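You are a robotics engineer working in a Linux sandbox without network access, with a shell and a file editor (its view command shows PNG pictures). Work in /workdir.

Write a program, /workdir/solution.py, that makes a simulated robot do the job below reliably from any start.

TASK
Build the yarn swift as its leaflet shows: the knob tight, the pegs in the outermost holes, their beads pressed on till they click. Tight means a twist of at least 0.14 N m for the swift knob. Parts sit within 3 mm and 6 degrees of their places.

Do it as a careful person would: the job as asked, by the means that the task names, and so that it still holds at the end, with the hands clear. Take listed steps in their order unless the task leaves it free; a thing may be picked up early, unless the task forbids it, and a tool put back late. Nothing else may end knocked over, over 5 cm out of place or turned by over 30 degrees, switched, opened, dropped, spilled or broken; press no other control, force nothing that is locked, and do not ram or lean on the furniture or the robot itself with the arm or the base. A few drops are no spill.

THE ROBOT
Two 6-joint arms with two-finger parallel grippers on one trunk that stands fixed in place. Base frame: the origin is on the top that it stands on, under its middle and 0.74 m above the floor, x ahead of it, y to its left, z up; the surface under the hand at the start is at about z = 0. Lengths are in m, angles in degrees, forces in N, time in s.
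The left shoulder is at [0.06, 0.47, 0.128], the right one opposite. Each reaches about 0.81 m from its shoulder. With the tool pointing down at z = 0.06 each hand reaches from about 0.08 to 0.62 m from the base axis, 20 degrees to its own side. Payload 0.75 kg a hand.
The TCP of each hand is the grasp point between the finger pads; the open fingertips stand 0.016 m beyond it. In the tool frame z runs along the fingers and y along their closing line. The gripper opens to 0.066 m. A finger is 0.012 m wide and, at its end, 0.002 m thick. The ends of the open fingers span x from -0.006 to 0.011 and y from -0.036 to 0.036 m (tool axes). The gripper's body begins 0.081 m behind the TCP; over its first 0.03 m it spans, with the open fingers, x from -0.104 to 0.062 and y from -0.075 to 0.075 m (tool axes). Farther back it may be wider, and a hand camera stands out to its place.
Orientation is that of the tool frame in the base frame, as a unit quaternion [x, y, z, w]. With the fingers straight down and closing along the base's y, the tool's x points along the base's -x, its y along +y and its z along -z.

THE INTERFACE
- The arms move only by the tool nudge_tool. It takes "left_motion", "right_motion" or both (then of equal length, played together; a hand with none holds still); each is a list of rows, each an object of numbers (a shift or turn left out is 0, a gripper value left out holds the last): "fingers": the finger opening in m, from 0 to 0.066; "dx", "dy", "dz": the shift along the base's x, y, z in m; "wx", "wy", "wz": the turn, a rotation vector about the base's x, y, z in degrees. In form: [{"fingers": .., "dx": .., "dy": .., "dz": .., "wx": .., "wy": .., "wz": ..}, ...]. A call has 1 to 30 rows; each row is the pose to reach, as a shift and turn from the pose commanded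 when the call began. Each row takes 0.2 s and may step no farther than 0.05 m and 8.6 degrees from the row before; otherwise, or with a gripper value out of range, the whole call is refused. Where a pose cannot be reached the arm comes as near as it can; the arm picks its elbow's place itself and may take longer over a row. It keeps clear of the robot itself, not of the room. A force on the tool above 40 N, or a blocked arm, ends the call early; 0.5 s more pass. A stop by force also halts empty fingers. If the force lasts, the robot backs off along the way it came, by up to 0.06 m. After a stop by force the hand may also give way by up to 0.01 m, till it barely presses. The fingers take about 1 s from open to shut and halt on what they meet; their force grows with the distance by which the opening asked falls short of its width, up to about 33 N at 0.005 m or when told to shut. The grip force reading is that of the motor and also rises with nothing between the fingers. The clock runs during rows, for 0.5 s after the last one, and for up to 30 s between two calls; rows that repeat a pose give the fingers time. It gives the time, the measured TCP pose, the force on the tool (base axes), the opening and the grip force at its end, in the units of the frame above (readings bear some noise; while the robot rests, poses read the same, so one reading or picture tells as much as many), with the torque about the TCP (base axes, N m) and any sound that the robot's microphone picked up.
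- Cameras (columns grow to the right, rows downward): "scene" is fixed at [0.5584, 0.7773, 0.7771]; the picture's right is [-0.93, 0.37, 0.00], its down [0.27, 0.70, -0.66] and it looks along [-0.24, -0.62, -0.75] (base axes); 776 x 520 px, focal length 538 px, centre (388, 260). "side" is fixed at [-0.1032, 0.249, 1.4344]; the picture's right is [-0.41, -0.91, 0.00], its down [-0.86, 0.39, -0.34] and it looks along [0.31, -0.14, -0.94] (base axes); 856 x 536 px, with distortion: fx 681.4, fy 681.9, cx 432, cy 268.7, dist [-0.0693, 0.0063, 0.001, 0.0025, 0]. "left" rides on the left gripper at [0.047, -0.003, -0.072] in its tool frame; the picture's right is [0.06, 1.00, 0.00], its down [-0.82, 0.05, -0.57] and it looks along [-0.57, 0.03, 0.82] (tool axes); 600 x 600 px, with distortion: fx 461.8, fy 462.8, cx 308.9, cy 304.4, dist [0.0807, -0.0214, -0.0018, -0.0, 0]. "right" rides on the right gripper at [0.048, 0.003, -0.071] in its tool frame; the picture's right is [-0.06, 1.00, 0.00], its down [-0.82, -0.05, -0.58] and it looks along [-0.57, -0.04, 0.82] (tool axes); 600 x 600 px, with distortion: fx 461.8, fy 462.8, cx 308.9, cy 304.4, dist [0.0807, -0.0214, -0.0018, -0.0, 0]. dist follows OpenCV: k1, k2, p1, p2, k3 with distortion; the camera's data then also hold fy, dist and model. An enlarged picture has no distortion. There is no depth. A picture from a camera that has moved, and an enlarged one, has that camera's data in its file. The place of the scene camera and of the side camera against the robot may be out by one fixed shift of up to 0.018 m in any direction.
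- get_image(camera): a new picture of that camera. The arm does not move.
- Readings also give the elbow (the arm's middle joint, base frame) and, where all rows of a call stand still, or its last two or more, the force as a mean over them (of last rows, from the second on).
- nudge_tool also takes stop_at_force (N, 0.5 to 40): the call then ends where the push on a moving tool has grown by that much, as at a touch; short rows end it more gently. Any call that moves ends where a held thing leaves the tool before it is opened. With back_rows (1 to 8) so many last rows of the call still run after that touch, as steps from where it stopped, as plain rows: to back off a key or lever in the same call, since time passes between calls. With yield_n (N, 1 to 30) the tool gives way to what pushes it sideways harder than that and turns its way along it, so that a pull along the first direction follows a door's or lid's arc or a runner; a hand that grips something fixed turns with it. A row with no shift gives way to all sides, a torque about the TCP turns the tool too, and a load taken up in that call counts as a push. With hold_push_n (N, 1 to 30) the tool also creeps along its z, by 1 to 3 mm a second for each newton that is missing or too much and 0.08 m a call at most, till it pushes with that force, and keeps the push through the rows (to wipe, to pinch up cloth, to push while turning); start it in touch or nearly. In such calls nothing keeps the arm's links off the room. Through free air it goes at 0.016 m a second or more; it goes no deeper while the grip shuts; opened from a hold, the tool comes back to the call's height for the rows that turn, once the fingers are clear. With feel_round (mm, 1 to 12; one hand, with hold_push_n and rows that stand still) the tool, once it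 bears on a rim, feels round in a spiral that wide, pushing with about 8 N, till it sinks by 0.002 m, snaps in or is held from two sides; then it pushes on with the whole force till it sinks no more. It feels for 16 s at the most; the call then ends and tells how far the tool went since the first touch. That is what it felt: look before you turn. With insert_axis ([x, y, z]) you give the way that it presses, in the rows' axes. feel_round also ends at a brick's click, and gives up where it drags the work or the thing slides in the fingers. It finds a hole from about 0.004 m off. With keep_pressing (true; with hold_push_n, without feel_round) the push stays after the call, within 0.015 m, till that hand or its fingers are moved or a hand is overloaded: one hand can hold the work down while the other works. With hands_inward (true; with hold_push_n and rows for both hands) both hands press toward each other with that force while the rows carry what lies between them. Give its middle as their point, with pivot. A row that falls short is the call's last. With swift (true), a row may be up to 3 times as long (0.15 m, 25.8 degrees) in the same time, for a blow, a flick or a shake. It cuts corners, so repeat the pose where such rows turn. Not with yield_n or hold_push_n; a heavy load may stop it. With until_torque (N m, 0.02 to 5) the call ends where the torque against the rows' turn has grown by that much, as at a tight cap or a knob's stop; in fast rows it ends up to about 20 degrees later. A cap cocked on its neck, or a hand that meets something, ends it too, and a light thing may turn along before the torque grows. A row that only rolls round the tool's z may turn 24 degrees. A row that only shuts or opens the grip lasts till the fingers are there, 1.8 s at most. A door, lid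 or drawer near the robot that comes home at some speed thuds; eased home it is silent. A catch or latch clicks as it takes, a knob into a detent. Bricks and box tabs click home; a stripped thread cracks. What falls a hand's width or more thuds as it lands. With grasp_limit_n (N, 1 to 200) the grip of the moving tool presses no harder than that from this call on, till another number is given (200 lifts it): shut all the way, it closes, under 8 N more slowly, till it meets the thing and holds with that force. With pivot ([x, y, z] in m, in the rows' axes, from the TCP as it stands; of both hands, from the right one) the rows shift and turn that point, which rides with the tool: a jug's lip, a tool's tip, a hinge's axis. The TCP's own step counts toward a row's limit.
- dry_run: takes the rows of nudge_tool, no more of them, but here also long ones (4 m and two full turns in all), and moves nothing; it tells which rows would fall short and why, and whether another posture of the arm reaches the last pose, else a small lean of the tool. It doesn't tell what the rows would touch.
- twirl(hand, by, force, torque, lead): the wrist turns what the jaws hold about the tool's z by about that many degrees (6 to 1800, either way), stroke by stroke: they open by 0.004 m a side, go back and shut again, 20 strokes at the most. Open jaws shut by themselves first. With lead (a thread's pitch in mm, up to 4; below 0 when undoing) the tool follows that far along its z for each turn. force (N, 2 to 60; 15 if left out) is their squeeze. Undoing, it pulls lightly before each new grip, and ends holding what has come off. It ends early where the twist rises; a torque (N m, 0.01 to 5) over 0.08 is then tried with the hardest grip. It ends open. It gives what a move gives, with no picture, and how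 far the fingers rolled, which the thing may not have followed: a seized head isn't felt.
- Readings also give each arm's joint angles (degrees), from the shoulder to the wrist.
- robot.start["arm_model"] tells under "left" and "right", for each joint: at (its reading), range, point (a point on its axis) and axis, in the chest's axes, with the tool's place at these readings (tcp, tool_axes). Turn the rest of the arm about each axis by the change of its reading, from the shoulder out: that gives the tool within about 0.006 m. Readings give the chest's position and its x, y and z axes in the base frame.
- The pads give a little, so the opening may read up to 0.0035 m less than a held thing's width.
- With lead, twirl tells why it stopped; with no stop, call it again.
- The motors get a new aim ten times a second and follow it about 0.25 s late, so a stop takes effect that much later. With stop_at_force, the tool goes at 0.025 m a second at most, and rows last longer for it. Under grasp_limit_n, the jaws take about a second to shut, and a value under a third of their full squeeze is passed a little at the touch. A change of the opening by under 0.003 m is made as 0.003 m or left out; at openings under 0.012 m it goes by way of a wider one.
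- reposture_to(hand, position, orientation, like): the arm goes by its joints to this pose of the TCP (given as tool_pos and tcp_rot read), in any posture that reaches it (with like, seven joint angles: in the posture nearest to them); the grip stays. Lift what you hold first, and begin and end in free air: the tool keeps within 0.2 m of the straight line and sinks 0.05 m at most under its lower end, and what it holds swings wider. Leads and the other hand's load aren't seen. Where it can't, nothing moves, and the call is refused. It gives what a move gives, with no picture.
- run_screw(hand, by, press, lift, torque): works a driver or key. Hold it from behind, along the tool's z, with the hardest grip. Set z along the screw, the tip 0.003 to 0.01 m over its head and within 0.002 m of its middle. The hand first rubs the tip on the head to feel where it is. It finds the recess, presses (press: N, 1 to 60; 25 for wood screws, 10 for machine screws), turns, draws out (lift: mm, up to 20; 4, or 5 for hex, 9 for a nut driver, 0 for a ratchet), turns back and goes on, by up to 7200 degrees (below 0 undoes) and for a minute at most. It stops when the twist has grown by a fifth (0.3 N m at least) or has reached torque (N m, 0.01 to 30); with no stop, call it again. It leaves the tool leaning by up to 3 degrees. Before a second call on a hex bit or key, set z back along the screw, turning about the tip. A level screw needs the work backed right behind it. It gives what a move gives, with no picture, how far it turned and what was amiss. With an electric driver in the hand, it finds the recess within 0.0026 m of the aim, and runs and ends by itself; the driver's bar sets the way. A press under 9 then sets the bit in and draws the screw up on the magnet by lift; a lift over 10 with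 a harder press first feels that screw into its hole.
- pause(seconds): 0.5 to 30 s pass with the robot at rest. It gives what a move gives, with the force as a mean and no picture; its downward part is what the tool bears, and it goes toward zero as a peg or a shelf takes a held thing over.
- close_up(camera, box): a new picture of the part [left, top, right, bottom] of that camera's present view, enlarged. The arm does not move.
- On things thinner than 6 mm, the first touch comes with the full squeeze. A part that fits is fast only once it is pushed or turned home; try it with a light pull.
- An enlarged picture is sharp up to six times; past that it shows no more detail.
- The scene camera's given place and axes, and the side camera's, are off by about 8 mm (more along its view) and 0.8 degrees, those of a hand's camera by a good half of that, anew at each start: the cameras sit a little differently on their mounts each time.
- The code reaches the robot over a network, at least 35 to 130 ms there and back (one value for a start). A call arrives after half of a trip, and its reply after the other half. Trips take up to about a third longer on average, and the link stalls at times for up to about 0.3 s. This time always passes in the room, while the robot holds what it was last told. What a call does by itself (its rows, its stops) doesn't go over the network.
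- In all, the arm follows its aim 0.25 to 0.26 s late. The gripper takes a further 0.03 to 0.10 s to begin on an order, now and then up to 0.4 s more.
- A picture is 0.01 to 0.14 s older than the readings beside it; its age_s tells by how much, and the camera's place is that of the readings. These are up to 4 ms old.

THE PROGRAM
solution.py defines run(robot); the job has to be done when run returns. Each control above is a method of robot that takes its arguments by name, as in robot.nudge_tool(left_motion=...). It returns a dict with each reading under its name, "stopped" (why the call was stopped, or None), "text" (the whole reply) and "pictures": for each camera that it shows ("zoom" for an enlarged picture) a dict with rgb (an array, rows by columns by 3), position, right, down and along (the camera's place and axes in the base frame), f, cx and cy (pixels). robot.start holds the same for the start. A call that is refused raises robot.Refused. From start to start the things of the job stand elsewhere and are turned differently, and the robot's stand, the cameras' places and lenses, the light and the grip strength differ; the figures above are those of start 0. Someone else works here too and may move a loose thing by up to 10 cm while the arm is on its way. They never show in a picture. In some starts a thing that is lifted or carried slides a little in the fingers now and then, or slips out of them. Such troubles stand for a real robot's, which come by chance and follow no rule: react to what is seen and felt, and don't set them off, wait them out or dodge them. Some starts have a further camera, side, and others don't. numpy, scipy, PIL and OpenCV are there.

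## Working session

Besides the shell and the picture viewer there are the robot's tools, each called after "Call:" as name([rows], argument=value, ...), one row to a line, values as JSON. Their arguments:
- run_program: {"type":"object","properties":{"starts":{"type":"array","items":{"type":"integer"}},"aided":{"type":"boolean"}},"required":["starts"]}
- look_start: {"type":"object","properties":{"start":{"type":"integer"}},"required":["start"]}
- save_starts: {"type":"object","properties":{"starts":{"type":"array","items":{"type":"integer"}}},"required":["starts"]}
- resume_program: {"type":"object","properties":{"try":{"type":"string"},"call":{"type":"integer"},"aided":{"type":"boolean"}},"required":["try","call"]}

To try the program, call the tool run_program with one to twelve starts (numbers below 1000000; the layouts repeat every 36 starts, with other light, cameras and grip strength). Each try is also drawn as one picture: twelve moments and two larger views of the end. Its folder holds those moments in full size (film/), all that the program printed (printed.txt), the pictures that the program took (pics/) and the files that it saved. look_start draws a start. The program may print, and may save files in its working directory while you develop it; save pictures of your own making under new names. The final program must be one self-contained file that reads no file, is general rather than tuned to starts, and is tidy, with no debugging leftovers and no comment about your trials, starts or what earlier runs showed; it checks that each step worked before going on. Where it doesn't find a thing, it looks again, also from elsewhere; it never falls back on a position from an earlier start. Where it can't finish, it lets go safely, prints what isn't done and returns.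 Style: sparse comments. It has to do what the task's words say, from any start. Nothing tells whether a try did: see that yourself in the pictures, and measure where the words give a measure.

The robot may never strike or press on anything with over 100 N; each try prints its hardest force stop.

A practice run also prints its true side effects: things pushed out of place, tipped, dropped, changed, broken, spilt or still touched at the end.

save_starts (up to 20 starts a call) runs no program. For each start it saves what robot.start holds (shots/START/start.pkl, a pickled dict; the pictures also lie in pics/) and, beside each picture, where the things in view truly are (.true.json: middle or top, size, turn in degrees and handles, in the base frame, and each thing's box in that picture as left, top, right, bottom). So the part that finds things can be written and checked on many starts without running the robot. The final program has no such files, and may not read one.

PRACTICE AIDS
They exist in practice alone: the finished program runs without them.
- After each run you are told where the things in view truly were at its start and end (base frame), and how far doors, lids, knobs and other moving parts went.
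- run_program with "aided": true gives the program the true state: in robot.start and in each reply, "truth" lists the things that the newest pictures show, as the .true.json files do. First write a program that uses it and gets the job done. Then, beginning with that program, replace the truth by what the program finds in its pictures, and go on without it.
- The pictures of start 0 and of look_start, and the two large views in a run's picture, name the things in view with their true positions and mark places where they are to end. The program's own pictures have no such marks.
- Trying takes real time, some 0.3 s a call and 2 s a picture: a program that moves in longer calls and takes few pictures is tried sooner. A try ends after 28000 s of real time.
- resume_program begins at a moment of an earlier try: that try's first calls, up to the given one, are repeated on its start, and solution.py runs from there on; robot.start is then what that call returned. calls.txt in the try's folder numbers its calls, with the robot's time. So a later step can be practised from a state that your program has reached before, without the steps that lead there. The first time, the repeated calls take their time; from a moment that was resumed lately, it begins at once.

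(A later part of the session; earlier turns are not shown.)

Call:
run_program(starts=[0,13,5,20,21,24,25,26], aided=true)

```text
start 0: the program ran to its end; ended at 956 s after 653 calls; force stops 0; side effects: none; picture: runs/038_start0/film.png
truly, at the start (base frame, m): swift foot middle [0.279, 0.108, 0.059], turned -100.0 degrees; turned column middle [0.441, 0.106, 0.025], turned 169.0 degrees; bearing ring middle [0.083, -0.176, 0.005], turned 120.0 degrees; brass collar middle [0.462, -0.024, 0.005], turned -145.0 degrees; teal swift arm middle [0.406, 0.277, 0.008], turned -6.0 degrees; orange swift arm middle [0.36, 0.425, 0.008], turned 157.0 degrees; swift peg middle [0.39, -0.084, 0.054], turned -95.0 degrees; swift peg middle [0.385, -0.133, 0.054], turned -95.0 degrees; swift peg middle [0.381, -0.183, 0.054], turned -95.0 degrees; swift peg middle [0.377, -0.233, 0.054], turned -95.0 degrees; swift knob middle [0.155, -0.369, 0.01], turned -49.0 degrees; peg bead middle [0.496, -0.256, 0.012], turned -15.0 degrees; peg bead middle [0.196, -0.298, 0.012], turned -23.0 degrees; peg bead middle [0.181, -0.071, 0.012], turned -147.0 degrees; peg bead middle [0.128, -0.08, 0.012], turned 24.0 degrees; peg holder middle [0.383, -0.158, 0.01], turned -95.0 degrees
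truly, at the end (base frame, m): swift foot middle [0.239, 0.01, 0.059], turned -129.0 degrees; turned column middle [0.239, 0.011, 0.047], turned 128.0 degrees; bearing ring middle [0.238, 0.011, 0.077], turned -14.0 degrees; brass collar middle [0.239, 0.011, 0.102], turned 11.0 degrees; teal swift arm middle [0.239, 0.01, 0.089], turned 90.0 degrees; orange swift arm middle [0.239, 0.011, 0.089], turned -180.0 degrees; swift peg middle [0.239, 0.16, 0.131], turned 45.0 degrees; swift peg middle [0.089, 0.011, 0.131], turned 135.0 degrees; swift peg middle [0.239, -0.139, 0.13], turned -137.0 degrees; swift peg middle [0.389, 0.011, 0.131], turned -10.0 degrees; swift knob middle [0.239, 0.01, 0.117], turned 77.0 degrees; peg bead middle [0.239, -0.139, 0.179], turned 40.0 degrees; peg bead middle [0.089, 0.011, 0.179], turned -117.0 degrees; peg bead middle [0.389, 0.011, 0.179], turned -60.0 degrees; peg bead middle [0.239, 0.16, 0.179], turned 166.0 degrees; yellow round brick middle [0.216, 0.603, 0.012], turned -86.0 degrees
cpu 62 s, 653 calls, 15 mounted []

start 13: the program ran to its end; ended at 1175 s after 780 calls; force stops 0; side effects: none; picture: runs/038_start13/film.png
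truly, at the start (base frame, m): swift foot middle [0.274, -0.023, 0.059], turned -89.0 degrees; turned column middle [0.089, -0.245, 0.025], turned -19.0 degrees; bearing ring middle [0.391, 0.038, 0.005], turned -66.0 degrees; brass collar middle [0.273, -0.123, 0.005], turned -90.0 degrees; teal swift arm middle [0.213, 0.168, 0.008], turned 26.0 degrees; orange swift arm middle [0.3, 0.297, 0.008], turned -178.0 degrees; swift peg middle [0.417, -0.189, 0.054], turned -130.0 degrees; swift peg middle [0.385, -0.227, 0.054], turned -130.0 degrees; swift peg middle [0.353, -0.266, 0.054], turned -130.0 degrees; swift peg middle [0.321, -0.304, 0.054], turned -130.0 degrees; swift knob middle [0.401, -0.469, 0.01], turned 2.0 degrees; peg bead middle [0.201, -0.343, 0.012], turned -175.0 degrees; peg bead middle [0.143, -0.161, 0.012], turned 60.0 degrees; peg bead middle [0.214, -0.194, 0.012], turned -119.0 degrees; peg bead middle [0.55, -0.348, 0.012], turned 122.0 degrees; white two-by-two brick middle [0.416, 0.455, 0.012], turned 87.0 degrees
truly, at the end (base frame, m): swift foot middle [0.268, -0.002, 0.059], turned -98.0 degrees; turned column middle [0.268, -0.002, 0.047], turned -43.0 degrees; bearing ring middle [0.267, -0.001, 0.077], turned 159.0 degrees; brass collar middle [0.267, -0.002, 0.102], turned 101.0 degrees; teal swift arm middle [0.267, -0.001, 0.089], turned -180.0 degrees; orange swift arm middle [0.267, -0.002, 0.089], turned -89.0 degrees; swift peg middle [0.265, 0.148, 0.131], turned 45.0 degrees; swift peg middle [0.117, -0.003, 0.131], turned 135.0 degrees; swift peg middle [0.268, -0.151, 0.131], turned -134.0 degrees; swift peg middle [0.418, 0.0, 0.131], turned -45.0 degrees; swift knob middle [0.268, -0.002, 0.117], turned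 -149.0 degrees; peg bead middle [0.117, -0.003, 0.179], turned 90.0 degrees; peg bead middle [0.265, 0.148, 0.179], turned -124.0 degrees; peg bead middle [0.418, 0.0, 0.179], turned -48.0 degrees; peg bead middle [0.268, -0.151, 0.179], turned 13.0 degrees; yellow round brick middle [0.216, 0.503, 0.012], turned -86.0 degrees
cpu 69 s, 780 calls, 15 mounted ['617 the bead would not go on']

start 5: the program ran to its end; ended at 980 s after 685 calls; force stops 0; side effects: none; picture: runs/038_start5/film.png
truly, at the start (base frame, m): swift foot middle [0.345, 0.1, 0.059], turned -43.0 degrees; turned column middle [0.294, -0.071, 0.025], turned 42.0 degrees; bearing ring middle [0.156, -0.165, 0.005], turned 65.0 degrees; brass collar middle [0.342, -0.222, 0.005], turned 171.0 degrees; teal swift arm middle [0.35, 0.22, 0.008], turned 0.0 degrees; orange swift arm middle [0.286, 0.391, 0.008], turned -168.0 degrees; swift peg middle [0.406, -0.119, 0.054], turned -87.0 degrees; swift peg middle [0.409, -0.169, 0.054], turned -87.0 degrees; swift peg middle [0.411, -0.219, 0.054], turned -87.0 degrees; swift peg middle [0.414, -0.269, 0.054], turned -87.0 degrees; swift knob middle [0.176, -0.261, 0.01], turned 101.0 degrees; peg bead middle [0.183, 0.058, 0.012], turned 53.0 degrees; peg bead middle [0.337, -0.152, 0.012], turned -126.0 degrees; peg bead middle [0.387, -0.408, 0.012], turned -126.0 degrees; peg bead middle [0.358, -0.048, 0.012], turned 135.0 degrees; peg holder middle [0.41, -0.194, 0.01], turned -87.0 degrees
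truly, at the end (base frame, m): swift foot middle [0.279, -0.003, 0.059], turned -55.0 degrees; turned column middle [0.279, -0.003, 0.047], turned 70.0 degrees; bearing ring middle [0.279, -0.003, 0.077], turned 6.0 degrees; brass collar middle [0.279, -0.003, 0.102], turned 79.0 degrees; teal swift arm middle [0.279, -0.003, 0.089], turned 179.0 degrees; orange swift arm middle [0.279, -0.003, 0.089], turned -91.0 degrees; swift peg middle [0.281, 0.147, 0.131], turned 44.0 degrees; swift peg middle [0.129, -0.001, 0.131], turned 137.0 degrees; swift peg middle [0.277, -0.153, 0.131], turned -136.0 degrees; swift peg middle [0.429, -0.005, 0.131], turned 15.0 degrees; swift knob middle [0.279, -0.003, 0.117], turned -126.0 degrees; peg bead middle [0.129, -0.001, 0.179], turned 179.0 degrees; peg bead middle [0.281, 0.147, 0.179], turned 46.0 degrees; peg bead middle [0.277, -0.153, 0.179], turned -92.0 degrees; peg bead middle [0.429, -0.005, 0.179], turned -171.0 degrees; yellow round brick middle [0.216, 0.553, 0.012], turned -86.0 degrees
cpu 64 s, 685 calls, 15 mounted []

start 20: the program ran to its end; ended at 948 s after 652 calls; force stops 0; side effects: none; picture: runs/038_start20/film.png
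truly, at the start (base frame, m): swift foot middle [0.269, -0.057, 0.059], turned -95.0 degrees; turned column middle [0.42, 0.081, 0.025], turned -28.0 degrees; bearing ring middle [0.227, -0.238, 0.005], turned 142.0 degrees; brass collar middle [0.289, -0.253, 0.005], turned -11.0 degrees; teal swift arm middle [0.205, 0.107, 0.008], turned -10.0 degrees; orange swift arm middle [0.168, 0.29, 0.008], turned 175.0 degrees; swift peg middle [0.396, -0.131, 0.054], turned -86.0 degrees; swift peg middle [0.4, -0.18, 0.054], turned -86.0 degrees; swift peg middle [0.404, -0.23, 0.054], turned -86.0 degrees; swift peg middle [0.408, -0.28, 0.054], turned -86.0 degrees; swift knob middle [0.241, -0.407, 0.01], turned -49.0 degrees; peg bead middle [0.4, -0.051, 0.012], turned 155.0 degrees; peg bead middle [0.437, -0.343, 0.012], turned -131.0 degrees; peg bead middle [0.276, -0.464, 0.012], turned -75.0 degrees; peg bead middle [0.31, -0.297, 0.012], turned 177.0 degrees; black two-by-two sloped brick middle [0.348, 0.491, 0.012], turned 89.0 degrees
truly, at the end (base frame, m): swift foot middle [0.278, -0.009, 0.059], turned -96.0 degrees; turned column middle [0.278, -0.009, 0.047], turned -93.0 degrees; bearing ring middle [0.278, -0.009, 0.077], turned 100.0 degrees; brass collar middle [0.278, -0.009, 0.102], turned 101.0 degrees; teal swift arm middle [0.278, -0.009, 0.089], turned -180.0 degrees; orange swift arm middle [0.279, -0.01, 0.089], turned -90.0 degrees; swift peg middle [0.278, 0.141, 0.131], turned 45.0 degrees; swift peg middle [0.128, -0.01, 0.131], turned 135.0 degrees; swift peg middle [0.279, -0.159, 0.13], turned -136.0 degrees; swift peg middle [0.428, -0.009, 0.131], turned 15.0 degrees; swift knob middle [0.278, -0.009, 0.117], turned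 164.0 degrees; peg bead middle [0.128, -0.01, 0.179], turned -124.0 degrees; peg bead middle [0.278, 0.141, 0.179], turned 163.0 degrees; peg bead middle [0.279, -0.159, 0.179], turned -17.0 degrees; peg bead middle [0.428, -0.009, 0.179], turned -51.0 degrees; yellow round brick middle [0.216, 0.503, 0.012], turned -86.0 degrees
cpu 58 s, 652 calls, 15 mounted []

start 21: the program ran to its end; ended at 375 s after 258 calls; force stops 1, the hardest at 40 N; side effects: swift column is still touched; picture: runs/038_start21/film.png
truly, at the start (base frame, m): swift foot middle [0.435, 0.132, 0.059], turned -90.0 degrees; turned column middle [0.126, -0.269, 0.025], turned -60.0 degrees; bearing ring middle [0.225, 0.135, 0.005], turned -155.0 degrees; brass collar middle [0.296, 0.139, 0.005], turned -15.0 degrees; teal swift arm middle [0.237, 0.261, 0.008], turned 0.0 degrees; orange swift arm middle [0.271, 0.347, 0.008], turned 1.0 degrees; swift peg middle [0.281, -0.03, 0.054], turned -96.0 degrees; swift peg middle [0.276, -0.079, 0.054], turned -96.0 degrees; swift peg middle [0.27, -0.129, 0.054], turned -96.0 degrees; swift peg middle [0.265, -0.179, 0.054], turned -96.0 degrees; swift knob middle [0.045, -0.128, 0.01], turned -36.0 degrees; peg bead middle [0.336, 0.187, 0.012], turned -153.0 degrees; peg bead middle [0.262, 0.034, 0.012], turned 12.0 degrees; peg bead middle [0.411, -0.06, 0.012], turned -113.0 degrees; peg bead middle [0.389, -0.366, 0.012], turned 44.0 degrees; peg holder middle [0.273, -0.104, 0.01], turned -96.0 degrees
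truly, at the end (base frame, m): swift foot middle [0.206, 0.106, 0.059], turned -7.0 degrees; turned column middle [0.283, -0.414, 0.046], turned -98.0 degrees; bearing ring middle [-0.001, 0.203, 0.005], turned 115.0 degrees; brass collar middle [0.478, 0.261, 0.005], turned 90.0 degrees; teal swift arm middle [0.237, 0.261, 0.008], turned 0.0 degrees; orange swift arm middle [0.271, 0.347, 0.008], turned 1.0 degrees; swift peg middle [0.281, -0.03, 0.054], turned -96.0 degrees; swift peg middle [0.276, -0.079, 0.054], turned -96.0 degrees; swift peg middle [0.27, -0.129, 0.054], turned -96.0 degrees; swift peg middle [0.265, -0.179, 0.054], turned -96.0 degrees; swift knob middle [0.3, 0.441, 0.01], turned 84.0 degrees; peg bead middle [0.377, -0.143, 0.012], turned 177.0 degrees; peg bead middle [0.155, -0.118, 0.012], turned 1.0 degrees; peg bead middle [0.411, -0.06, 0.012], turned -113.0 degrees; peg bead middle [0.389, -0.366, 0.012], turned 44.0 degrees; peg holder middle [0.273, -0.104, 0.01], turned -96.0 degrees
run run build attempt attempt stack <run_path>.Failed: no room to mount the column
cpu 45 s, 258 calls, 1 mounted ['80 no clear way for the left arm', '149 no room to mount the column', '183 no room to mount the column', '207 the column was not gripped', '229 no room to mount the column', '232 the left arm was stopped: stopped in row 1 (', '258 no room to mount the column']

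start 24: the program ran to its end; ended at 964 s after 657 calls; force stops 0; side effects: none; picture: runs/038_start24/film.png
truly, at the start (base frame, m): swift foot middle [0.406, 0.103, 0.059], turned 85.0 degrees; turned column middle [0.119, -0.178, 0.025], turned -146.0 degrees; bearing ring middle [0.247, -0.362, 0.005], turned -96.0 degrees; brass collar middle [0.134, -0.286, 0.005], turned 130.0 degrees; teal swift arm middle [0.413, 0.276, 0.008], turned -2.0 degrees; orange swift arm middle [0.433, 0.404, 0.008], turned -179.0 degrees; swift peg middle [0.378, -0.043, 0.054], turned -79.0 degrees; swift peg middle [0.387, -0.092, 0.054], turned -79.0 degrees; swift peg middle [0.397, -0.141, 0.054], turned -79.0 degrees; swift peg middle [0.406, -0.19, 0.054], turned -79.0 degrees; swift knob middle [0.22, -0.061, 0.01], turned -74.0 degrees; peg bead middle [0.422, 0.218, 0.012], turned -51.0 degrees; peg bead middle [0.222, 0.093, 0.012], turned -111.0 degrees; peg bead middle [0.427, -0.275, 0.012], turned -98.0 degrees; peg bead middle [0.298, -0.279, 0.012], turned 51.0 degrees; peg holder middle [0.392, -0.117, 0.01], turned -79.0 degrees
truly, at the end (base frame, m): swift foot middle [0.223, 0.035, 0.059], turned 108.0 degrees; turned column middle [0.223, 0.035, 0.047], turned -160.0 degrees; bearing ring middle [0.223, 0.035, 0.077], turned -105.0 degrees; brass collar middle [0.223, 0.035, 0.102], turned -170.0 degrees; teal swift arm middle [0.222, 0.035, 0.089], turned 0.0 degrees; orange swift arm middle [0.223, 0.035, 0.089], turned 90.0 degrees; swift peg middle [0.373, 0.035, 0.131], turned -48.0 degrees; swift peg middle [0.223, 0.185, 0.131], turned 45.0 degrees; swift peg middle [0.072, 0.035, 0.131], turned 137.0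 degrees; swift peg middle [0.223, -0.115, 0.131], turned -103.0 degrees; swift knob middle [0.223, 0.035, 0.117], turned 30.0 degrees; peg bead middle [0.373, 0.035, 0.179], turned -146.0 degrees; peg bead middle [0.223, 0.185, 0.179], turned -74.0 degrees; peg bead middle [0.223, -0.115, 0.179], turned -124.0 degrees; peg bead middle [0.072, 0.035, 0.179], turned -15.0 degrees; yellow round brick middle [0.216, 0.603, 0.012], turned -86.0 degrees
cpu 57 s, 657 calls, 15 mounted []

start 25: the program ran to its end; ended at 736 s after 507 calls; force stops 0; side effects: swift peg0 is still touched; picture: runs/038_start25/film.png
truly, at the start (base frame, m): swift foot middle [0.216, 0.027, 0.059], turned -13.0 degrees; turned column middle [0.162, -0.219, 0.025], turned 129.0 degrees; bearing ring middle [0.311, -0.394, 0.005], turned -155.0 degrees; brass collar middle [0.106, -0.32, 0.005], turned -178.0 degrees; teal swift arm middle [0.224, 0.309, 0.008], turned 180.0 degrees; orange swift arm middle [0.465, 0.249, 0.008], turned -3.0 degrees; swift peg middle [0.381, -0.129, 0.054], turned -114.0 degrees; swift peg middle [0.361, -0.175, 0.054], turned -114.0 degrees; swift peg middle [0.341, -0.22, 0.054], turned -114.0 degrees; swift peg middle [0.321, -0.266, 0.054], turned -114.0 degrees; swift knob middle [0.471, -0.342, 0.01], turned 69.0 degrees; peg bead middle [0.236, -0.158, 0.012], turned -24.0 degrees; peg bead middle [0.353, 0.01, 0.012], turned -91.0 degrees; peg bead middle [0.171, -0.287, 0.012], turned 28.0 degrees; peg bead middle [0.359, -0.034, 0.012], turned 88.0 degrees; black two-by-two sloped brick middle [0.348, 0.491, 0.012], turned 89.0 degrees
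truly, at the end (base frame, m): swift foot middle [0.217, 0.026, 0.059], turned -14.0 degrees; turned column middle [0.217, 0.027, 0.047], turned 119.0 degrees; bearing ring middle [0.217, 0.027, 0.077], turned -110.0 degrees; brass collar middle [0.217, 0.026, 0.101], turned -154.0 degrees; teal swift arm middle [0.217, 0.026, 0.089], turned 180.0 degrees; orange swift arm middle [0.217, 0.026, 0.097], turned -89.0 degrees; swift peg middle [0.255, -0.433, 0.301], turned -152.0 degrees; swift peg middle [0.361, -0.175, 0.054], turned -113.0 degrees; swift peg middle [0.341, -0.221, 0.054], turned -113.0 degrees; swift peg middle [0.321, -0.267, 0.054], turned -113.0 degrees; swift knob middle [0.217, 0.026, 0.117], turned -143.0 degrees; peg bead middle [0.255, -0.196, 0.012], turned 37.0 degrees; peg bead middle [0.075, -0.158, 0.012], turned -74.0 degrees; peg bead middle [0.171, -0.287, 0.012], turned 28.0 degrees; peg bead middle [0.411, 0.167, 0.012], turned 118.0 degrees; white two-by-two brick middle [0.416, 0.455, 0.012], turned 87.0 degrees
run run build attempt attempt recover find_swift search <run_path>.Failed: the foot was not found
cpu 61 s, 507 calls, 7 mounted ['181 the left arm was stopped: stopped in row 6 (', '203 the left arm was stopped: stopped in row 9 (', '385 the peg would not go on', '411 the foot was not found', '435 the foot was not found', '459 the foot was not found', '483 the foot was not found', '507 the foot was not found']

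start 26: the program ran to its end; ended at 1212 s after 880 calls; force stops 0; side effects: none; picture: runs/038_start26/film.png
truly, at the start (base frame, m): swift foot middle [0.195, 0.07, 0.059], turned -90.0 degrees; turned column middle [0.2, -0.093, 0.025], turned 42.0 degrees; bearing ring middle [0.076, -0.136, 0.005], turned -75.0 degrees; brass collar middle [0.255, -0.204, 0.005], turned 3.0 degrees; teal swift arm middle [0.197, 0.231, 0.008], turned -166.0 degrees; orange swift arm middle [0.357, 0.411, 0.008], turned 5.0 degrees; swift peg middle [0.337, -0.121, 0.054], turned -97.0 degrees; swift peg middle [0.331, -0.171, 0.054], turned -97.0 degrees; swift peg middle [0.324, -0.22, 0.054], turned -97.0 degrees; swift peg middle [0.318, -0.27, 0.054], turned -97.0 degrees; swift knob middle [0.345, -0.036, 0.01], turned -114.0 degrees; peg bead middle [0.117, -0.242, 0.012], turned 8.0 degrees; peg bead middle [0.159, -0.291, 0.012], turned -90.0 degrees; peg bead middle [0.295, 0.067, 0.012], turned 84.0 degrees; peg bead middle [0.083, 0.142, 0.012], turned -71.0 degrees; white two-by-two brick middle [0.316, 0.555, 0.012], turned 87.0 degrees
truly, at the end (base frame, m): swift foot middle [0.232, 0.017, 0.059], turned -83.0 degrees; turned column middle [0.232, 0.017, 0.047], turned -53.0 degrees; bearing ring middle [0.232, 0.017, 0.077], turned -166.0 degrees; brass collar middle [0.232, 0.017, 0.102], turned 73.0 degrees; teal swift arm middle [0.232, 0.016, 0.089], turned 180.0 degrees; orange swift arm middle [0.232, 0.017, 0.089], turned -90.0 degrees; swift peg middle [0.239, -0.125, 0.134], turned 15.0 degrees; swift peg middle [0.382, 0.016, 0.131], turned -45.0 degrees; swift peg middle [0.233, 0.167, 0.131], turned 44.0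 degrees; swift peg middle [0.081, 0.017, 0.131], turned 171.0 degrees; swift knob middle [0.232, 0.017, 0.117], turned 138.0 degrees; peg bead middle [0.081, 0.017, 0.179], turned -134.0 degrees; peg bead middle [0.249, -0.116, 0.181], turned 41.0 degrees; peg bead middle [0.233, 0.167, 0.179], turned 54.0 degrees; peg bead middle [0.382, 0.016, 0.179], turned -67.0 degrees; white two-by-two brick middle [0.316, 0.555, 0.012], turned 87.0 degrees
cpu 78 s, 880 calls, 15 mounted ['100 the column would not go on', '355 the knob is not tight', '555 the peg would not go on', '619 the peg would not go on']
```

```bash
cd /workdir && cut -c1-190 runs/038_start21/trace.txt | sed -n 1,200p | grep -v "^ " | head -120
```

```text
44 60s site foot [437.3,132.2,0.0] site=[207.3,112.2,0.0]
44 60s away ring [227.1,134.3,0.0] spot=[0.0,200.0,0.0]
46 76s confirm ring [227.2,134.3,0.0] err[2.2,-0.7,-0.5] tilt0/0.0 score=0.90 both=[0.9]
48 78s over ring [227.2,134.3,0.0] l g61.9 F[-3.8,5.2,2.2] cost0.5 pitch0 miss=[-0.7,0.5,-0.5]
50 80s load ring [228.0,135.5,0.5] err[2.0,-0.5,0.0] tilt0/0.0 l g38.8 F[-3.1,8.0,0.1] off[1.3,0.4,15.7] met=0.80
53 85s load ring [0.3,200.7,31.9] err[2.2,-2.3,0.4] tilt1/0.3 l g38.8 F[0.3,-1.2,2.8] off[1.5,-0.2,16.1] met=0.78
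55 88s put ring [0.8,199.5,0.5] l g38.8 F[0.9,1.1,2.6] tilt=0 cost=0.23 miss=[0.8,-0.6,-0.5] pitch=1.03
58 91s confirm ring [0.6,200.3,0.0] err[1.6,-2.7,-0.5] tilt0/0.0 score=0.92 both=[0.9]
58 91s site foot [437.3,132.2,0.0] site=[207.3,112.2,0.0]
58 91s away collar [297.9,138.5,0.0] spot=[480.0,260.0,0.0]
60 96s confirm collar [298.1,138.8,0.0] err[2.1,-0.2,-0.5] tilt0/0.0 score=0.81 both=[0.8]
64 100s over collar [298.1,138.8,0.0] l g45.6 F[-1.9,1.1,-0.7] cost0.7 pitch0 miss=[0.3,-0.6,-1.0]
66 101s load collar [298.8,139.5,0.6] err[2.8,-0.5,0.1] tilt0/0.0 l g22.8 F[-0.9,1.5,0.0] off[2.5,-0.0,16.0] met=0.74
69 107s load collar [478.9,259.8,29.7] err[0.9,-0.2,0.2] tilt1/0.3 l g22.8 F[-0.1,0.2,2.1] off[2.3,0.3,16.1] met=0.70
70 109s put collar [479.7,260.8,2.8] l g22.8 F[-0.1,-0.2,4.8] tilt=0 cost=0.31 miss=[-0.2,0.8,1.9] pitch=0.91
73 111s confirm collar [479.8,261.2,0.0] err[1.8,0.2,-0.5] tilt0/0.0 score=0.84 both=[0.8]
73 111s site foot [437.3,132.2,0.0] site=[207.3,112.2,0.0]
73 111s away knob [48.9,-130.5,0.0] spot=[-20.0,120.0,0.0]
75 119s confirm knob [49.4,-130.1,0.0] err[4.4,-2.1,0.0] tilt0/0.0 score=0.47 both=[0.5]
77 122s over knob [49.4,-130.1,0.0] l g54.7 F[-1.5,11.7,1.2] cost2.3 pitch10 miss=[-0.4,0.8,-1.0]
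79 123s load knob [49.1,-129.0,0.9] err[4.1,-2.0,0.9] tilt0/0.0 l g31.9 F[-0.9,18.7,-0.1] off[0.4,-0.6,17.0] met=0.47
80 124s FAILED no clear way for the left arm
88 143s track foot [437.2,132.0,0.0] err[2.2,0.0,0.0] tilt0/0.0 met=0.83
89 143s load knob [255.2,435.8,282.1] err[-0.2,-1.5,-0.0] tilt9/9.0 l g31.9 F[4.4,-1.6,3.7] off[0.1,-0.0,17.8] met=0.47
92 150s load knob [300.2,440.5,30.5] err[0.3,-0.5,0.5] tilt1/0.3 l g31.9 F[0.5,-1.0,4.5] off[0.2,0.1,17.2] met=0.46
94 152s put knob [300.0,440.2,0.3] l g31.9 F[-7.0,1.0,4.0] tilt=0 cost=0.29 miss=[0.2,0.2,-0.8] pitch=9.09
97 155s confirm knob [299.8,440.5,0.0] err[-0.2,-0.5,0.0] tilt0/0.0 score=0.53 both=[0.5]
97 155s site foot [437.2,132.0,0.0] site=[207.2,112.0,0.0]
97 155s away bead [264.8,33.1,0.0] spot=[160.0,-120.0,0.0]
100 164s confirm bead [265.9,31.5,0.0] err[3.9,-2.5,0.0] tilt0/0.0 score=0.71 both=[0.7]
102 167s over bead [265.9,31.5,0.0] r g47.9 F[-4.1,-6.8,2.7] cost1.0 pitch0 miss=[0.3,0.1,-0.1]
104 168s load bead [271.9,30.6,1.1] err[3.9,-3.4,1.1] tilt1/0.0 r g23.9 F[-2.4,-9.8,2.3] off[0.0,-2.1,17.6] met=0.72
107 173s load bead [161.9,-120.1,30.3] err[3.9,-3.1,1.3] tilt1/0.3 r g23.9 F[1.3,0.2,3.4] off[-0.2,-1.8,18.0] met=0.92
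108 174s put bead [159.9,-121.1,1.4] r g23.9 F[1.4,1.7,2.6] tilt=0 cost=0.17 miss=[-0.2,-1.1,1.4] pitch=0.87
111 177s confirm bead [159.4,-120.4,0.0] err[4.4,-2.4,0.0] tilt0/0.0 score=0.65 both=[0.6]
111 177s site foot [437.2,132.0,0.0] site=[207.2,112.0,0.0]
111 177s away bead [337.7,186.5,0.0] spot=[380.0,-140.0,0.0]
114 186s confirm bead [337.5,187.2,0.0] err[1.5,0.2,0.0] tilt0/0.0 score=0.77 both=[0.8]
116 188s over bead [337.5,187.2,0.0] l g47.1 F[-1.1,2.1,5.5] cost6.5 pitch30 miss=[0.2,0.1,-0.3]
118 189s load bead [334.7,187.4,0.8] err[-0.3,1.4,0.8] tilt0/0.0 l g23.9 F[-0.2,0.3,3.3] off[9.4,-0.1,15.1] met=0.61
121 195s load bead [379.5,-139.8,30.1] err[3.5,2.1,1.1] tilt0/0.3 l g23.9 F[5.8,-11.2,1.5] off[9.4,-0.3,16.3] met=0.61
123 198s put bead [379.7,-140.4,0.4] l g23.9 F[-2.9,3.8,2.5] tilt=0 cost=1.94 miss=[-0.4,-0.4,0.4] pitch=30.02
126 201s confirm bead [380.3,-141.9,0.0] err[3.3,1.1,0.0] tilt0/0.0 score=0.59 both=[0.6]
126 201s site foot [437.2,132.0,0.0] site=[207.2,112.0,0.0]
128 206s confirm foot [437.3,132.2,0.0] err[2.3,0.2,0.0] tilt0/0.0 score=0.85 both=[0.8]
130 209s over foot [437.3,132.2,0.0] l g30.0 F[0.5,-0.8,2.8] cost0.3 pitch0 miss=[-0.3,0.9,-0.2]
138 224s confirm foot [208.6,104.9,0.0] err[2.6,-1.1,0.0] tilt0/0.0 score=0.85 both=[0.8]
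138 224s site foot [208.6,104.9,0.0] site=[208.6,104.9,0.0]
141 231s confirm column [131.6,-271.5,0.0] err[5.6,-2.5,0.0] tilt0/0.0 score=0.43 both=[0.4]
146 237s over column [131.6,-271.5,0.0] r g61.9 F[-6.2,-10.1,15.8] cost2.1 pitch10 miss=[0.3,-0.1,2.1]
148 239s load column [136.8,-273.1,1.3] err[5.0,-2.2,1.3] tilt0/0.5 r g38.4 F[1.6,-8.9,12.8] off[4.4,-1.9,18.8] met=0.82
149 241s FAILED no room to mount the column
157 251s track foot [208.1,104.6,0.0] err[2.1,-1.4,0.0] tilt0/0.0 met=0.87
158 251s load column [250.7,-439.7,280.6] err[2.4,-1.2,2.4] tilt9/8.7 r g38.4 F[0.4,-0.1,-5.0] off[3.4,-2.2,19.1] met=0.88
161 257s load column [298.4,-440.7,29.7] err[3.6,-1.7,1.7] tilt0/0.4 r g38.4 F[1.8,-0.9,3.3] off[3.3,-2.4,18.9] met=0.87
166 263s put column [302.0,-438.1,2.6] r g38.4 F[-10.7,1.2,20.4] tilt=0 cost=0.26 miss=[2.2,2.4,2.6] pitch=9.19
169 266s confirm column [302.6,-437.8,0.0] err[4.6,-1.8,0.0] tilt0/0.0 score=0.36 both=[0.4]
171 268s confirm column [302.2,-437.3,0.0] err[4.2,-1.3,0.0] tilt0/0.0 score=0.27 both=[0.3]
173 271s found column [302.2,-436.5,0.0] err[4.2,-0.5,0.0] tilt0/0.0 score=0.71
175 274s confirm column [302.3,-437.4,0.0] err[4.3,-1.4,0.0] tilt0/0.0 score=0.37 both=[0.4]
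180 280s over column [302.3,-437.4,0.0] r g61.9 F[-8.9,-2.6,14.4] cost1.7 pitch10 miss=[1.1,0.5,2.6]
182 281s load column [301.7,-438.0,1.8] err[2.7,-1.0,1.8] tilt0/0.1 r g38.8 F[-10.5,-1.3,14.9] off[4.9,-2.1,18.7] met=0.87
183 283s FAILED no room to mount the column
191 292s track foot [208.5,104.7,0.0] err[2.5,-1.3,0.0] tilt0/0.0 met=0.83
192 292s load column [249.6,-438.9,282.3] err[2.2,-1.4,2.0] tilt8/8.4 r g38.8 F[-0.6,0.0,-5.4] off[4.8,-2.3,18.4] met=0.88
195 299s load column [279.4,-398.8,28.5] err[3.6,-1.7,1.5] tilt1/0.4 r g38.8 F[0.5,-0.2,3.4] off[5.0,-1.9,18.9] met=0.87
196 300s put column [279.5,-400.7,1.6] r g38.8 F[0.6,1.5,6.8] tilt=0 cost=0.27 miss=[-0.3,-0.6,1.6] pitch=8.72
199 303s confirm column [280.2,-400.9,0.0] err[4.2,-1.9,0.0] tilt0/0.0 score=0.34 both=[0.3]
201 304s confirm column [280.5,-400.8,0.0] err[4.5,-1.8,0.0] tilt0/0.0 score=0.32 both=[0.3]
206 310s over column [280.5,-400.8,0.0] r g61.6 F[-12.5,-4.9,25.3] cost1.7 pitch10 miss=[0.1,-0.4,2.3]
207 ['grip', 'grab', 'pick', 'stack']  stopped in row 1 (right hand): the force on the tool passed its limit at 40 N (the readings are from
207 311s FAILED the column was not gripped
218 325s track foot [208.5,104.8,0.0] err[2.5,-1.2,0.0] tilt0/0.0 met=0.85
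221 331s confirm column [282.1,-403.4,0.0] err[4.1,-1.4,0.0] tilt0/0.0 score=0.34 both=[0.3]
226 336s over column [282.1,-403.4,0.0] r g62.7 F[-11.4,-3.8,20.2] cost1.8 pitch10 miss=[-0.1,0.1,2.5]
228 337s load column [283.2,-404.3,1.8] err[3.0,-1.3,1.8] tilt0/0.5 r g38.4 F[-4.7,0.4,15.4] off[4.5,-2.2,19.0] met=0.88
229 339s FAILED no room to mount the column
232 ['run', 'push', 'relax', 'recover']  stopped in row 1 (right hand): the held thing left the tool; the commanded pose is now the measured 
232 342s FAILED the left arm was stopped: stopped in row 1 (right hand): the held thing left the tool; the commanded pose is now the measured one
243 354s track foot [208.4,104.7,0.0] err[2.4,-1.3,0.0] tilt0/0.0 met=0.84
246 358s found column [284.5,-413.1,0.0] err[3.5,-1.1,0.0] tilt0/0.0 score=0.78
248 361s found column [285.0,-413.2,0.0] err[4.0,-1.2,0.0] tilt0/0.0 score=0.76
250 366s confirm column [285.0,-413.9,0.0] err[4.0,-1.9,0.0] tilt0/0.0 score=0.36 both=[0.4]
255 372s over column [285.0,-413.9,0.0] r g61.6 F[-9.3,-2.6,14.9] cost1.7 pitch10 miss=[0.5,0.5,2.5]
257 374s load column [286.4,-415.1,1.8] err[3.3,-2.2,1.8] tilt0/0.5 r g38.0 F[-5.5,0.5,10.7] off[3.9,-2.1,19.1] met=0.87
258 375s FAILED no room to mount the column
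Traceback (most recent call last):
<run_path>.Failed: no room to mount the column
```

```bash
cd /workdir && cut -c1-200 runs/038_start25/trace.txt | awk '$1>=165 && $1<=412' | grep -v "^ " | head -110
```

```text
167 240s lower teal arm [225.7,24.0,137.7] l g27.6 F[1.1,-2.2,2.5] miss=[-0.2,-0.0,4.7]
168 242s lower teal arm [225.7,24.0,137.7] l g27.6 F[2.2,-5.3,12.1] miss=[-0.0,-0.4,0.1]
169 242s load teal arm [223.8,23.3,81.1] err[7.8,-3.7,0.1] tilt0/0.1 l g27.6 F[2.2,-5.3,12.1] off[1.6,0.6,18.8] met=0.96
169 242s track foot [224.4,23.5,0.0] err[8.4,-3.5,0.0] tilt0/0.0 met=0.66
169 242s down teal arm [223.8,23.3,81.1] miss=[-0.5,-0.4,0.1]
173 245s track foot [224.1,23.7,0.0] err[8.1,-3.3,0.0] tilt0/0.0 yaw-25.0 tilt0.3 (156,0) met=0.97
173 245s seated teal arm [223.9,23.7,81.4] err[7.9,-3.2,0.4] tilt0/0.3 met=0.98 d=[-0.0,0.0,0.0]
175 249s confirm orange arm [478.2,242.6,0.0] err[13.2,-6.4,0.0] tilt0/0.0 score=0.74 both=[0.7]
177 252s over orange arm [478.2,242.6,0.0] l g49.7 F[-3.8,2.5,1.6] cost0.4 pitch0 miss=[-0.1,0.3,0.4]
179 253s load orange arm [476.9,244.0,0.9] err[11.9,-5.9,0.9] tilt0/0.8 l g27.6 F[-3.9,3.4,3.4] off[3.4,0.7,21.5] met=0.87
181 ['run', 'follow', 'drive', 'travel']  stopped in row 6 (left hand): the held thing left the tool; the commanded pose is now the measured o
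181 257s FAILED the left arm was stopped: stopped in row 6 (left hand): the held thing left the tool; the commanded pose is now the measured one
190 267s track foot [223.6,24.1,0.0] err[7.6,-2.9,0.0] tilt0/0.0 yaw-25.0 tilt1.5 (156,0) met=0.97
192 270s found orange arm [480.0,300.7,0.0] err[11.0,-6.3,0.0] tilt180/0.0 score=0.69
194 273s found orange arm [479.9,300.8,0.0] err[10.9,-6.2,0.0] tilt180/0.0 score=0.61
196 277s confirm orange arm [481.6,301.2,0.0] err[12.6,-5.8,0.0] tilt180/0.0 score=0.52 both=[0.5]
199 281s over orange arm [481.6,301.2,0.0] l g49.9 F[-2.6,1.7,-0.6] cost0.3 pitch0 miss=[0.6,0.6,-0.6]
201 282s load orange arm [482.0,301.9,0.9] err[12.9,-6.0,0.9] tilt180/0.5 l g27.6 F[4.2,-1.7,0.8] off[2.3,0.4,20.5] met=0.69
203 ['run', 'follow', 'drive', 'travel'] thud stopped in row 9 (left hand): the held thing left the tool; the commanded pose is now the measured o
203 286s FAILED the left arm was stopped: stopped in row 9 (left hand): the held thing left the tool; the commanded pose is now the measured one
212 296s track foot [223.6,24.3,0.0] err[7.6,-2.7,0.0] tilt0/0.0 yaw-25.0 tilt1.9 (156,0) met=0.99
214 299s found orange arm [463.8,269.7,0.0] err[10.8,-5.3,0.0] tilt180/0.0 score=0.65
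216 302s found orange arm [463.4,269.5,0.0] err[10.4,-5.5,0.0] tilt180/0.0 score=0.59
218 306s confirm orange arm [465.9,269.0,0.0] err[12.9,-6.0,0.0] tilt180/0.0 score=0.62 both=[0.6]
220 309s over orange arm [465.9,269.0,0.0] l g49.9 F[-3.0,1.8,2.4] cost0.3 pitch0 miss=[0.2,-0.2,0.3]
222 310s load orange arm [465.5,270.0,0.8] err[12.5,-6.0,0.8] tilt180/0.5 l g27.6 F[1.9,-1.2,5.1] off[3.5,0.8,21.4] met=0.74
225 316s load orange arm [223.1,24.2,137.6] err[7.1,-3.7,0.6] tilt180/0.2 l g27.6 F[1.4,-3.0,4.0] off[2.7,-0.1,21.3] met=0.77
225 316s track foot [223.6,23.3,0.0] err[7.6,-3.7,0.0] tilt0/0.0 yaw-25.1 tilt0.2 (156,0) met=0.90
226 318s aim orange arm [223.1,24.2,137.6] l g27.6 F[1.4,-1.5,3.0] miss=[-0.3,0.4,4.7] X=[223.6,23.3,109.7]
227 320s in orange arm [223.1,24.2,137.6] l g27.6 F[-1.0,4.9,3.8] miss=[-0.3,0.7,-2.6] x=[4.3,9.0]
228 321s lower orange arm [223.1,24.2,137.6] l g27.6 F[3.8,-7.9,7.8] miss=[-0.6,0.0,-0.9]
229 321s load orange arm [223.2,23.2,91.3] err[7.3,-3.6,0.3] tilt179/1.5 l g27.6 F[3.8,-7.9,7.8] off[2.7,0.1,20.6] met=0.78
229 321s track foot [223.8,22.8,0.0] err[7.8,-4.2,0.0] tilt0/0.0 yaw-25.1 tilt0.1 (156,0) met=0.97
229 321s down orange arm [223.2,23.2,91.3] miss=[0.1,0.7,-0.2]
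233 324s track foot [223.5,23.3,0.0] err[7.5,-3.7,0.0] tilt0/0.0 yaw-25.2 tilt2.8 (155,0) met=0.61
233 324s seated orange arm [223.1,24.5,81.7] err[7.2,-3.1,-7.3] tilt180/2.9 met=0.52 d=[-0.1,1.3,0.7]
237 332s confirm collar [110.4,-322.8,0.0] err[4.4,-2.8,-0.5] tilt0/0.0 score=0.83 both=[0.8]
239 335s over collar [110.4,-322.8,0.0] r g45.8 F[-0.3,-2.5,1.7] cost1.2 pitch0 miss=[-0.0,-0.6,-0.4]
241 336s load collar [110.5,-323.3,1.3] err[3.5,-3.3,0.8] tilt0/0.0 r g22.3 F[-1.5,-4.0,2.7] off[1.3,-1.1,15.2] met=0.75
244 343s load collar [222.9,22.8,135.6] err[8.0,-3.9,1.1] tilt3/3.3 r g22.3 F[-1.0,-4.8,1.8] off[1.3,-1.1,18.6] met=0.65
244 343s track foot [224.2,23.9,0.0] err[8.2,-3.1,0.0] tilt0/0.0 yaw-25.2 tilt1.3 (155,0) met=0.53
249 348s aim collar [222.9,22.8,135.6] r g22.3 F[3.5,7.6,0.1] miss=[-0.2,-0.5,1.4] X=[224.2,23.9,117.7]
250 350s in collar [222.9,22.8,135.6] r g22.3 F[-2.0,-3.8,1.2] miss=[0.0,-0.4,-2.8] x=[-2.7,-9.6]
251 351s lower collar [222.9,22.8,135.6] r g22.3 F[4.0,13.8,3.2] miss=[0.2,-0.7,1.1]
252 351s load collar [224.0,23.0,98.5] err[7.0,-3.9,2.0] tilt0/0.4 r g22.3 F[4.0,13.8,3.2] off[1.5,-0.7,18.2] met=0.73
252 351s track foot [224.0,23.8,0.0] err[8.0,-3.2,0.0] tilt0/0.0 yaw-24.1 tilt3.2 (155,0) met=0.39
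252 351s down collar [224.0,23.0,98.5] miss=[0.0,-0.8,1.5]
256 355s track foot [224.4,23.9,0.0] err[8.4,-3.1,0.0] tilt0/0.0 yaw-25.1 tilt0.4 (155,0) met=0.61
256 355s seated collar [224.4,23.6,98.2] err[7.4,-3.4,1.7] tilt0/0.0 met=0.89 d=[-0.0,-0.3,1.2]
258 359s confirm knob [474.3,-348.7,0.0] err[3.3,-6.7,0.0] tilt0/0.0 score=0.48 both=[0.5]
260 362s over knob [474.3,-348.7,0.0] r g55.2 F[-4.1,-1.2,2.3] cost0.5 pitch0 miss=[-0.4,-0.2,-0.3]
262 364s load knob [475.5,-349.2,1.4] err[3.5,-7.2,1.4] tilt0/0.0 r g32.2 F[-0.3,0.3,4.2] off[0.4,-0.9,17.2] met=0.44
265 372s load knob [223.4,21.1,138.3] err[8.4,-2.9,1.3] tilt4/0.1 r g31.5 F[3.4,12.7,3.1] off[-0.2,0.6,17.5] met=0.53
265 372s track foot [224.2,24.3,0.0] err[8.2,-2.7,0.0] tilt0/0.0 yaw-25.1 tilt1.9 (155,0) met=0.68
267 375s aim knob [223.4,21.1,138.3] r g31.5 F[-1.8,-4.2,-0.8] miss=[-0.0,0.0,2.7] X=[224.2,24.3,117.7]
269 378s in knob [223.4,21.1,138.3] r g31.5 F[-4.2,-12.2,2.3] miss=[0.3,0.1,-2.6] x=[8.6,5.0]
270 378s load knob [224.3,24.4,116.0] err[8.1,-2.7,2.0] tilt0/1.5 r g31.5 F[-4.2,-12.2,2.3] off[-0.3,0.5,16.7] met=0.52
270 378s track foot [223.7,24.2,0.0] err[7.7,-2.8,0.0] tilt0/0.0 yaw-26.1 tilt3.2 (155,0) met=0.49
270 378s down knob [224.3,24.4,116.0] miss=[-0.4,-0.5,1.4]
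274 388s pull knob [224.3,24.4,116.0] r g31.5 F[6.4,19.6,-1.8] rose=[223.1,25.9,0.1]
278 391s track foot [223.3,24.2,0.0] err[7.3,-2.8,0.0] tilt0/0.0 yaw-25.4 tilt3.0 (155,0) met=0.57
278 391s seated knob [223.1,24.8,114.2] err[7.1,-2.2,1.2] tilt0/0.0 met=0.51 d=[-0.2,0.6,1.2]
281 403s track foot [223.9,24.6,0.0] err[7.9,-2.4,0.0] tilt0/0.0 yaw-25.3 tilt2.9 (155,0) met=0.67
281 403s knob knob [223.9,24.6,113.7] err[7.9,-2.4,0.7] tilt0/0.0 r g50.6 F[5.6,17.2,2.3] met=0.45
284 412s stroke knob [223.9,24.6,113.7] r g31.5 F[-2.7,-5.6,-3.2] T0.13 q6 161.4 [223.0,24.4,128.8] stopped=None
287 417s track foot [223.9,24.2,0.0] err[6.9,-2.8,0.0] tilt0/0.0 yaw-25.6 tilt3.1 (155,0) met=0.66
287 417s knob knob [223.9,24.2,113.0] err[6.9,-2.8,1.0] tilt0/0.0 r g49.7 F[0.8,3.9,-0.6] met=0.36
290 425s stroke knob [223.9,24.2,113.0] r g32.0 F[2.1,4.0,0.5] T0.16 q6 161.1 [223.6,24.0,132.8] stopped=None
293 429s track foot [224.3,23.6,0.0] err[7.3,-2.4,0.0] tilt0/0.0 yaw-26.5 tilt3.2 (154,0) met=0.61
293 429s knob knob [224.3,23.6,112.0] err[7.3,-2.4,1.0] tilt0/0.0 r g49.9 F[1.1,1.0,-0.5] met=0.51
296 439s stroke knob [224.3,23.6,112.0] r g32.0 F[-1.2,-1.3,-0.3] T0.16 q6 161.5 [223.4,23.6,130.1] stopped=None
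299 444s track foot [224.3,23.8,0.0] err[7.3,-2.2,0.0] tilt0/0.0 yaw-26.5 tilt3.1 (154,0) met=0.65
299 444s knob knob [224.3,23.8,111.0] err[7.3,-2.2,1.0] tilt0/0.0 r g49.9 F[-2.3,-4.0,-0.4] met=0.47
303 455s stroke knob [224.3,23.8,111.0] r g32.2 F[-3.5,-10.4,-0.3] T0.21 q6 161.3 [223.5,24.5,128.5] stopped=None
306 460s track foot [224.7,23.8,0.0] err[7.7,-2.2,0.0] tilt0/0.0 yaw-26.4 tilt3.1 (154,0) met=0.64
306 460s knob knob [224.7,23.8,110.0] err[7.7,-2.2,1.0] tilt0/0.0 r g50.1 F[2.4,8.1,3.4] met=0.48
309 469s stroke knob [224.7,23.8,110.0] r g32.4 F[0.2,0.4,0.3] T0.12 q6 161.4 [223.6,24.2,127.4] stopped=None
312 474s track foot [224.8,23.4,0.0] err[7.8,-2.6,0.0] tilt0/0.0 yaw-26.7 tilt3.2 (154,0) met=0.63
312 474s knob knob [224.8,23.4,109.0] err[7.8,-2.6,1.0] tilt0/0.0 r g50.6 F[3.0,10.1,2.7] met=0.44
318 ['roll', 'screw', 'attempt', 'build']  stopped in row 20 (right hand): the torque grew by the amount asked; the commanded pose is now the m
318 485s stroke knob [224.8,23.4,109.0] r g32.7 F[1.5,6.4,3.7] T-0.30 q6 96.1 [223.0,23.6,126.5] stopped=stopped in row 20 (right hand): the torque grew by the amoun
319 486s tight knob [224.8,23.4,109.0] r g32.4 F[0.2,-3.1,-0.6] T0.18 q6 96.6 [222.8,23.6,126.5]
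320 488s tight knob [224.8,23.4,109.0] r g32.2 F[0.7,3.4,1.5] T0.36 q6 98.3 [222.3,23.9,126.4]
321 489s tight knob [224.8,23.4,109.0] r g32.2 F[-3.8,-11.1,0.5] T0.34 q6 100.5 [222.2,24.0,126.4]
322 490s tight knob [224.8,23.4,109.0] r g32.0 F[2.3,7.5,1.5] T0.32 q6 102.4 [222.4,23.9,126.3]
323 491s tight knob [224.8,23.4,109.0] r g31.7 F[-4.3,-10.8,-0.3] T0.27 q6 104.4 [222.0,24.3,126.4]
324 492s tight knob [224.8,23.4,109.0] r g31.5 F[-2.3,-8.9,0.0] T0.39 q6 106.5 [221.9,24.5,126.3]
328 496s track foot [223.9,22.7,0.0] err[6.9,-3.3,0.0] tilt0/0.0 yaw-26.8 tilt3.2 (154,0) met=0.58
328 496s seated knob [223.6,22.8,107.8] err[6.6,-3.2,0.8] tilt0/0.0 met=0.55 d=[-0.3,0.1,0.8]
331 502s confirm peg [387.5,-133.6,9.0] err[6.5,-4.6,-0.5] tilt0/0.0 score=0.61 both=[0.6]
333 504s over peg [387.5,-133.6,9.0] r g35.7 F[-2.0,-2.1,2.3] cost0.5 pitch0 miss=[-0.3,0.1,0.6]
335 506s load peg [387.7,-134.3,10.1] err[5.9,-5.5,0.6] tilt0/0.4 r g12.6 F[-3.1,-4.8,2.4] off[2.5,-1.1,42.3] met=0.80
340 515s track foot [224.4,22.9,0.0] err[7.4,-3.1,0.0] tilt0/0.0 yaw-26.8 tilt3.1 (154,0) met=0.56
342 518s track foot [224.8,21.7,0.0] err[7.8,-4.3,0.0] tilt0/0.0 yaw-27.5 tilt3.2 (154,0) met=0.41
351 528s lifted l g27.4 F[0.2,-1.2,-0.5] short=[0.0,0.0,5.5] tipped=-3.16
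352 528s track foot [225.0,21.2,0.0] err[8.0,-4.8,0.0] tilt0/0.0 yaw1.4 tilt2.2 (179,0) met=0.29
354 534s load peg [226.9,-128.8,126.7] err[5.2,-3.5,0.2] tilt2/2.2 r g12.4 F[0.6,0.3,4.1] off[3.1,-0.3,43.1] met=0.75
354 534s track foot [224.5,23.0,0.0] err[7.5,-3.0,0.0] tilt0/0.0 yaw-0.6 tilt0.8 (179,0) met=0.54
359 540s aim peg [226.9,-128.8,126.7] r g12.4 F[3.2,8.1,2.6] miss=[0.4,0.7,4.4] X=[223.2,-126.3,94.7]
362 545s out peg [226.9,-128.8,126.7] r g12.4 F[-0.5,-2.7,6.9] miss=[0.5,-0.1,0.1] x=[8.2,-5.7]
364 547s load peg [222.5,-126.7,119.6] err[5.8,-2.9,0.1] tilt1/0.4 r g12.4 F[2.3,0.8,-4.6] off[3.1,-0.2,42.6] met=0.79
364 547s track foot [224.6,23.3,0.0] err[7.6,-2.7,0.0] tilt0/0.0 yaw-0.6 tilt1.8 (179,2) met=0.55
367 550s aim peg [222.5,-126.7,119.6] r g12.4 F[0.6,1.4,-0.2] miss=[-0.4,0.0,5.5] X=[223.4,-126.3,92.2]
370 555s out peg [222.5,-126.7,119.6] r g12.4 F[-2.7,-6.2,8.4] miss=[0.8,0.7,2.0] x=[8.2,-5.7]
372 557s load peg [222.9,-126.2,118.3] err[6.3,-3.5,0.8] tilt2/1.7 r g12.4 F[1.3,2.6,-3.6] off[3.3,-0.1,42.4] met=0.77
372 557s track foot [224.6,23.0,0.0] err[7.6,-3.0,0.0] tilt0/0.0 yaw-0.4 tilt1.8 (180,2) met=0.51
374 560s aim peg [222.9,-126.2,118.3] r g12.4 F[2.6,3.6,1.9] miss=[0.0,-0.1,5.7] X=[224.1,-126.1,92.1]
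377 564s out peg [222.9,-126.2,118.3] r g12.4 F[-3.0,-6.2,9.7] miss=[0.7,0.7,1.5] x=[8.2,-5.7]
379 566s load peg [224.0,-125.8,116.8] err[5.6,-2.9,0.2] tilt2/1.5 r g12.4 F[1.3,0.4,-5.0] off[3.2,-0.1,42.5] met=0.77
379 566s track foot [224.6,23.3,0.0] err[7.6,-2.7,0.0] tilt0/0.0 yaw-0.4 tilt1.9 (180,2) met=0.49
```

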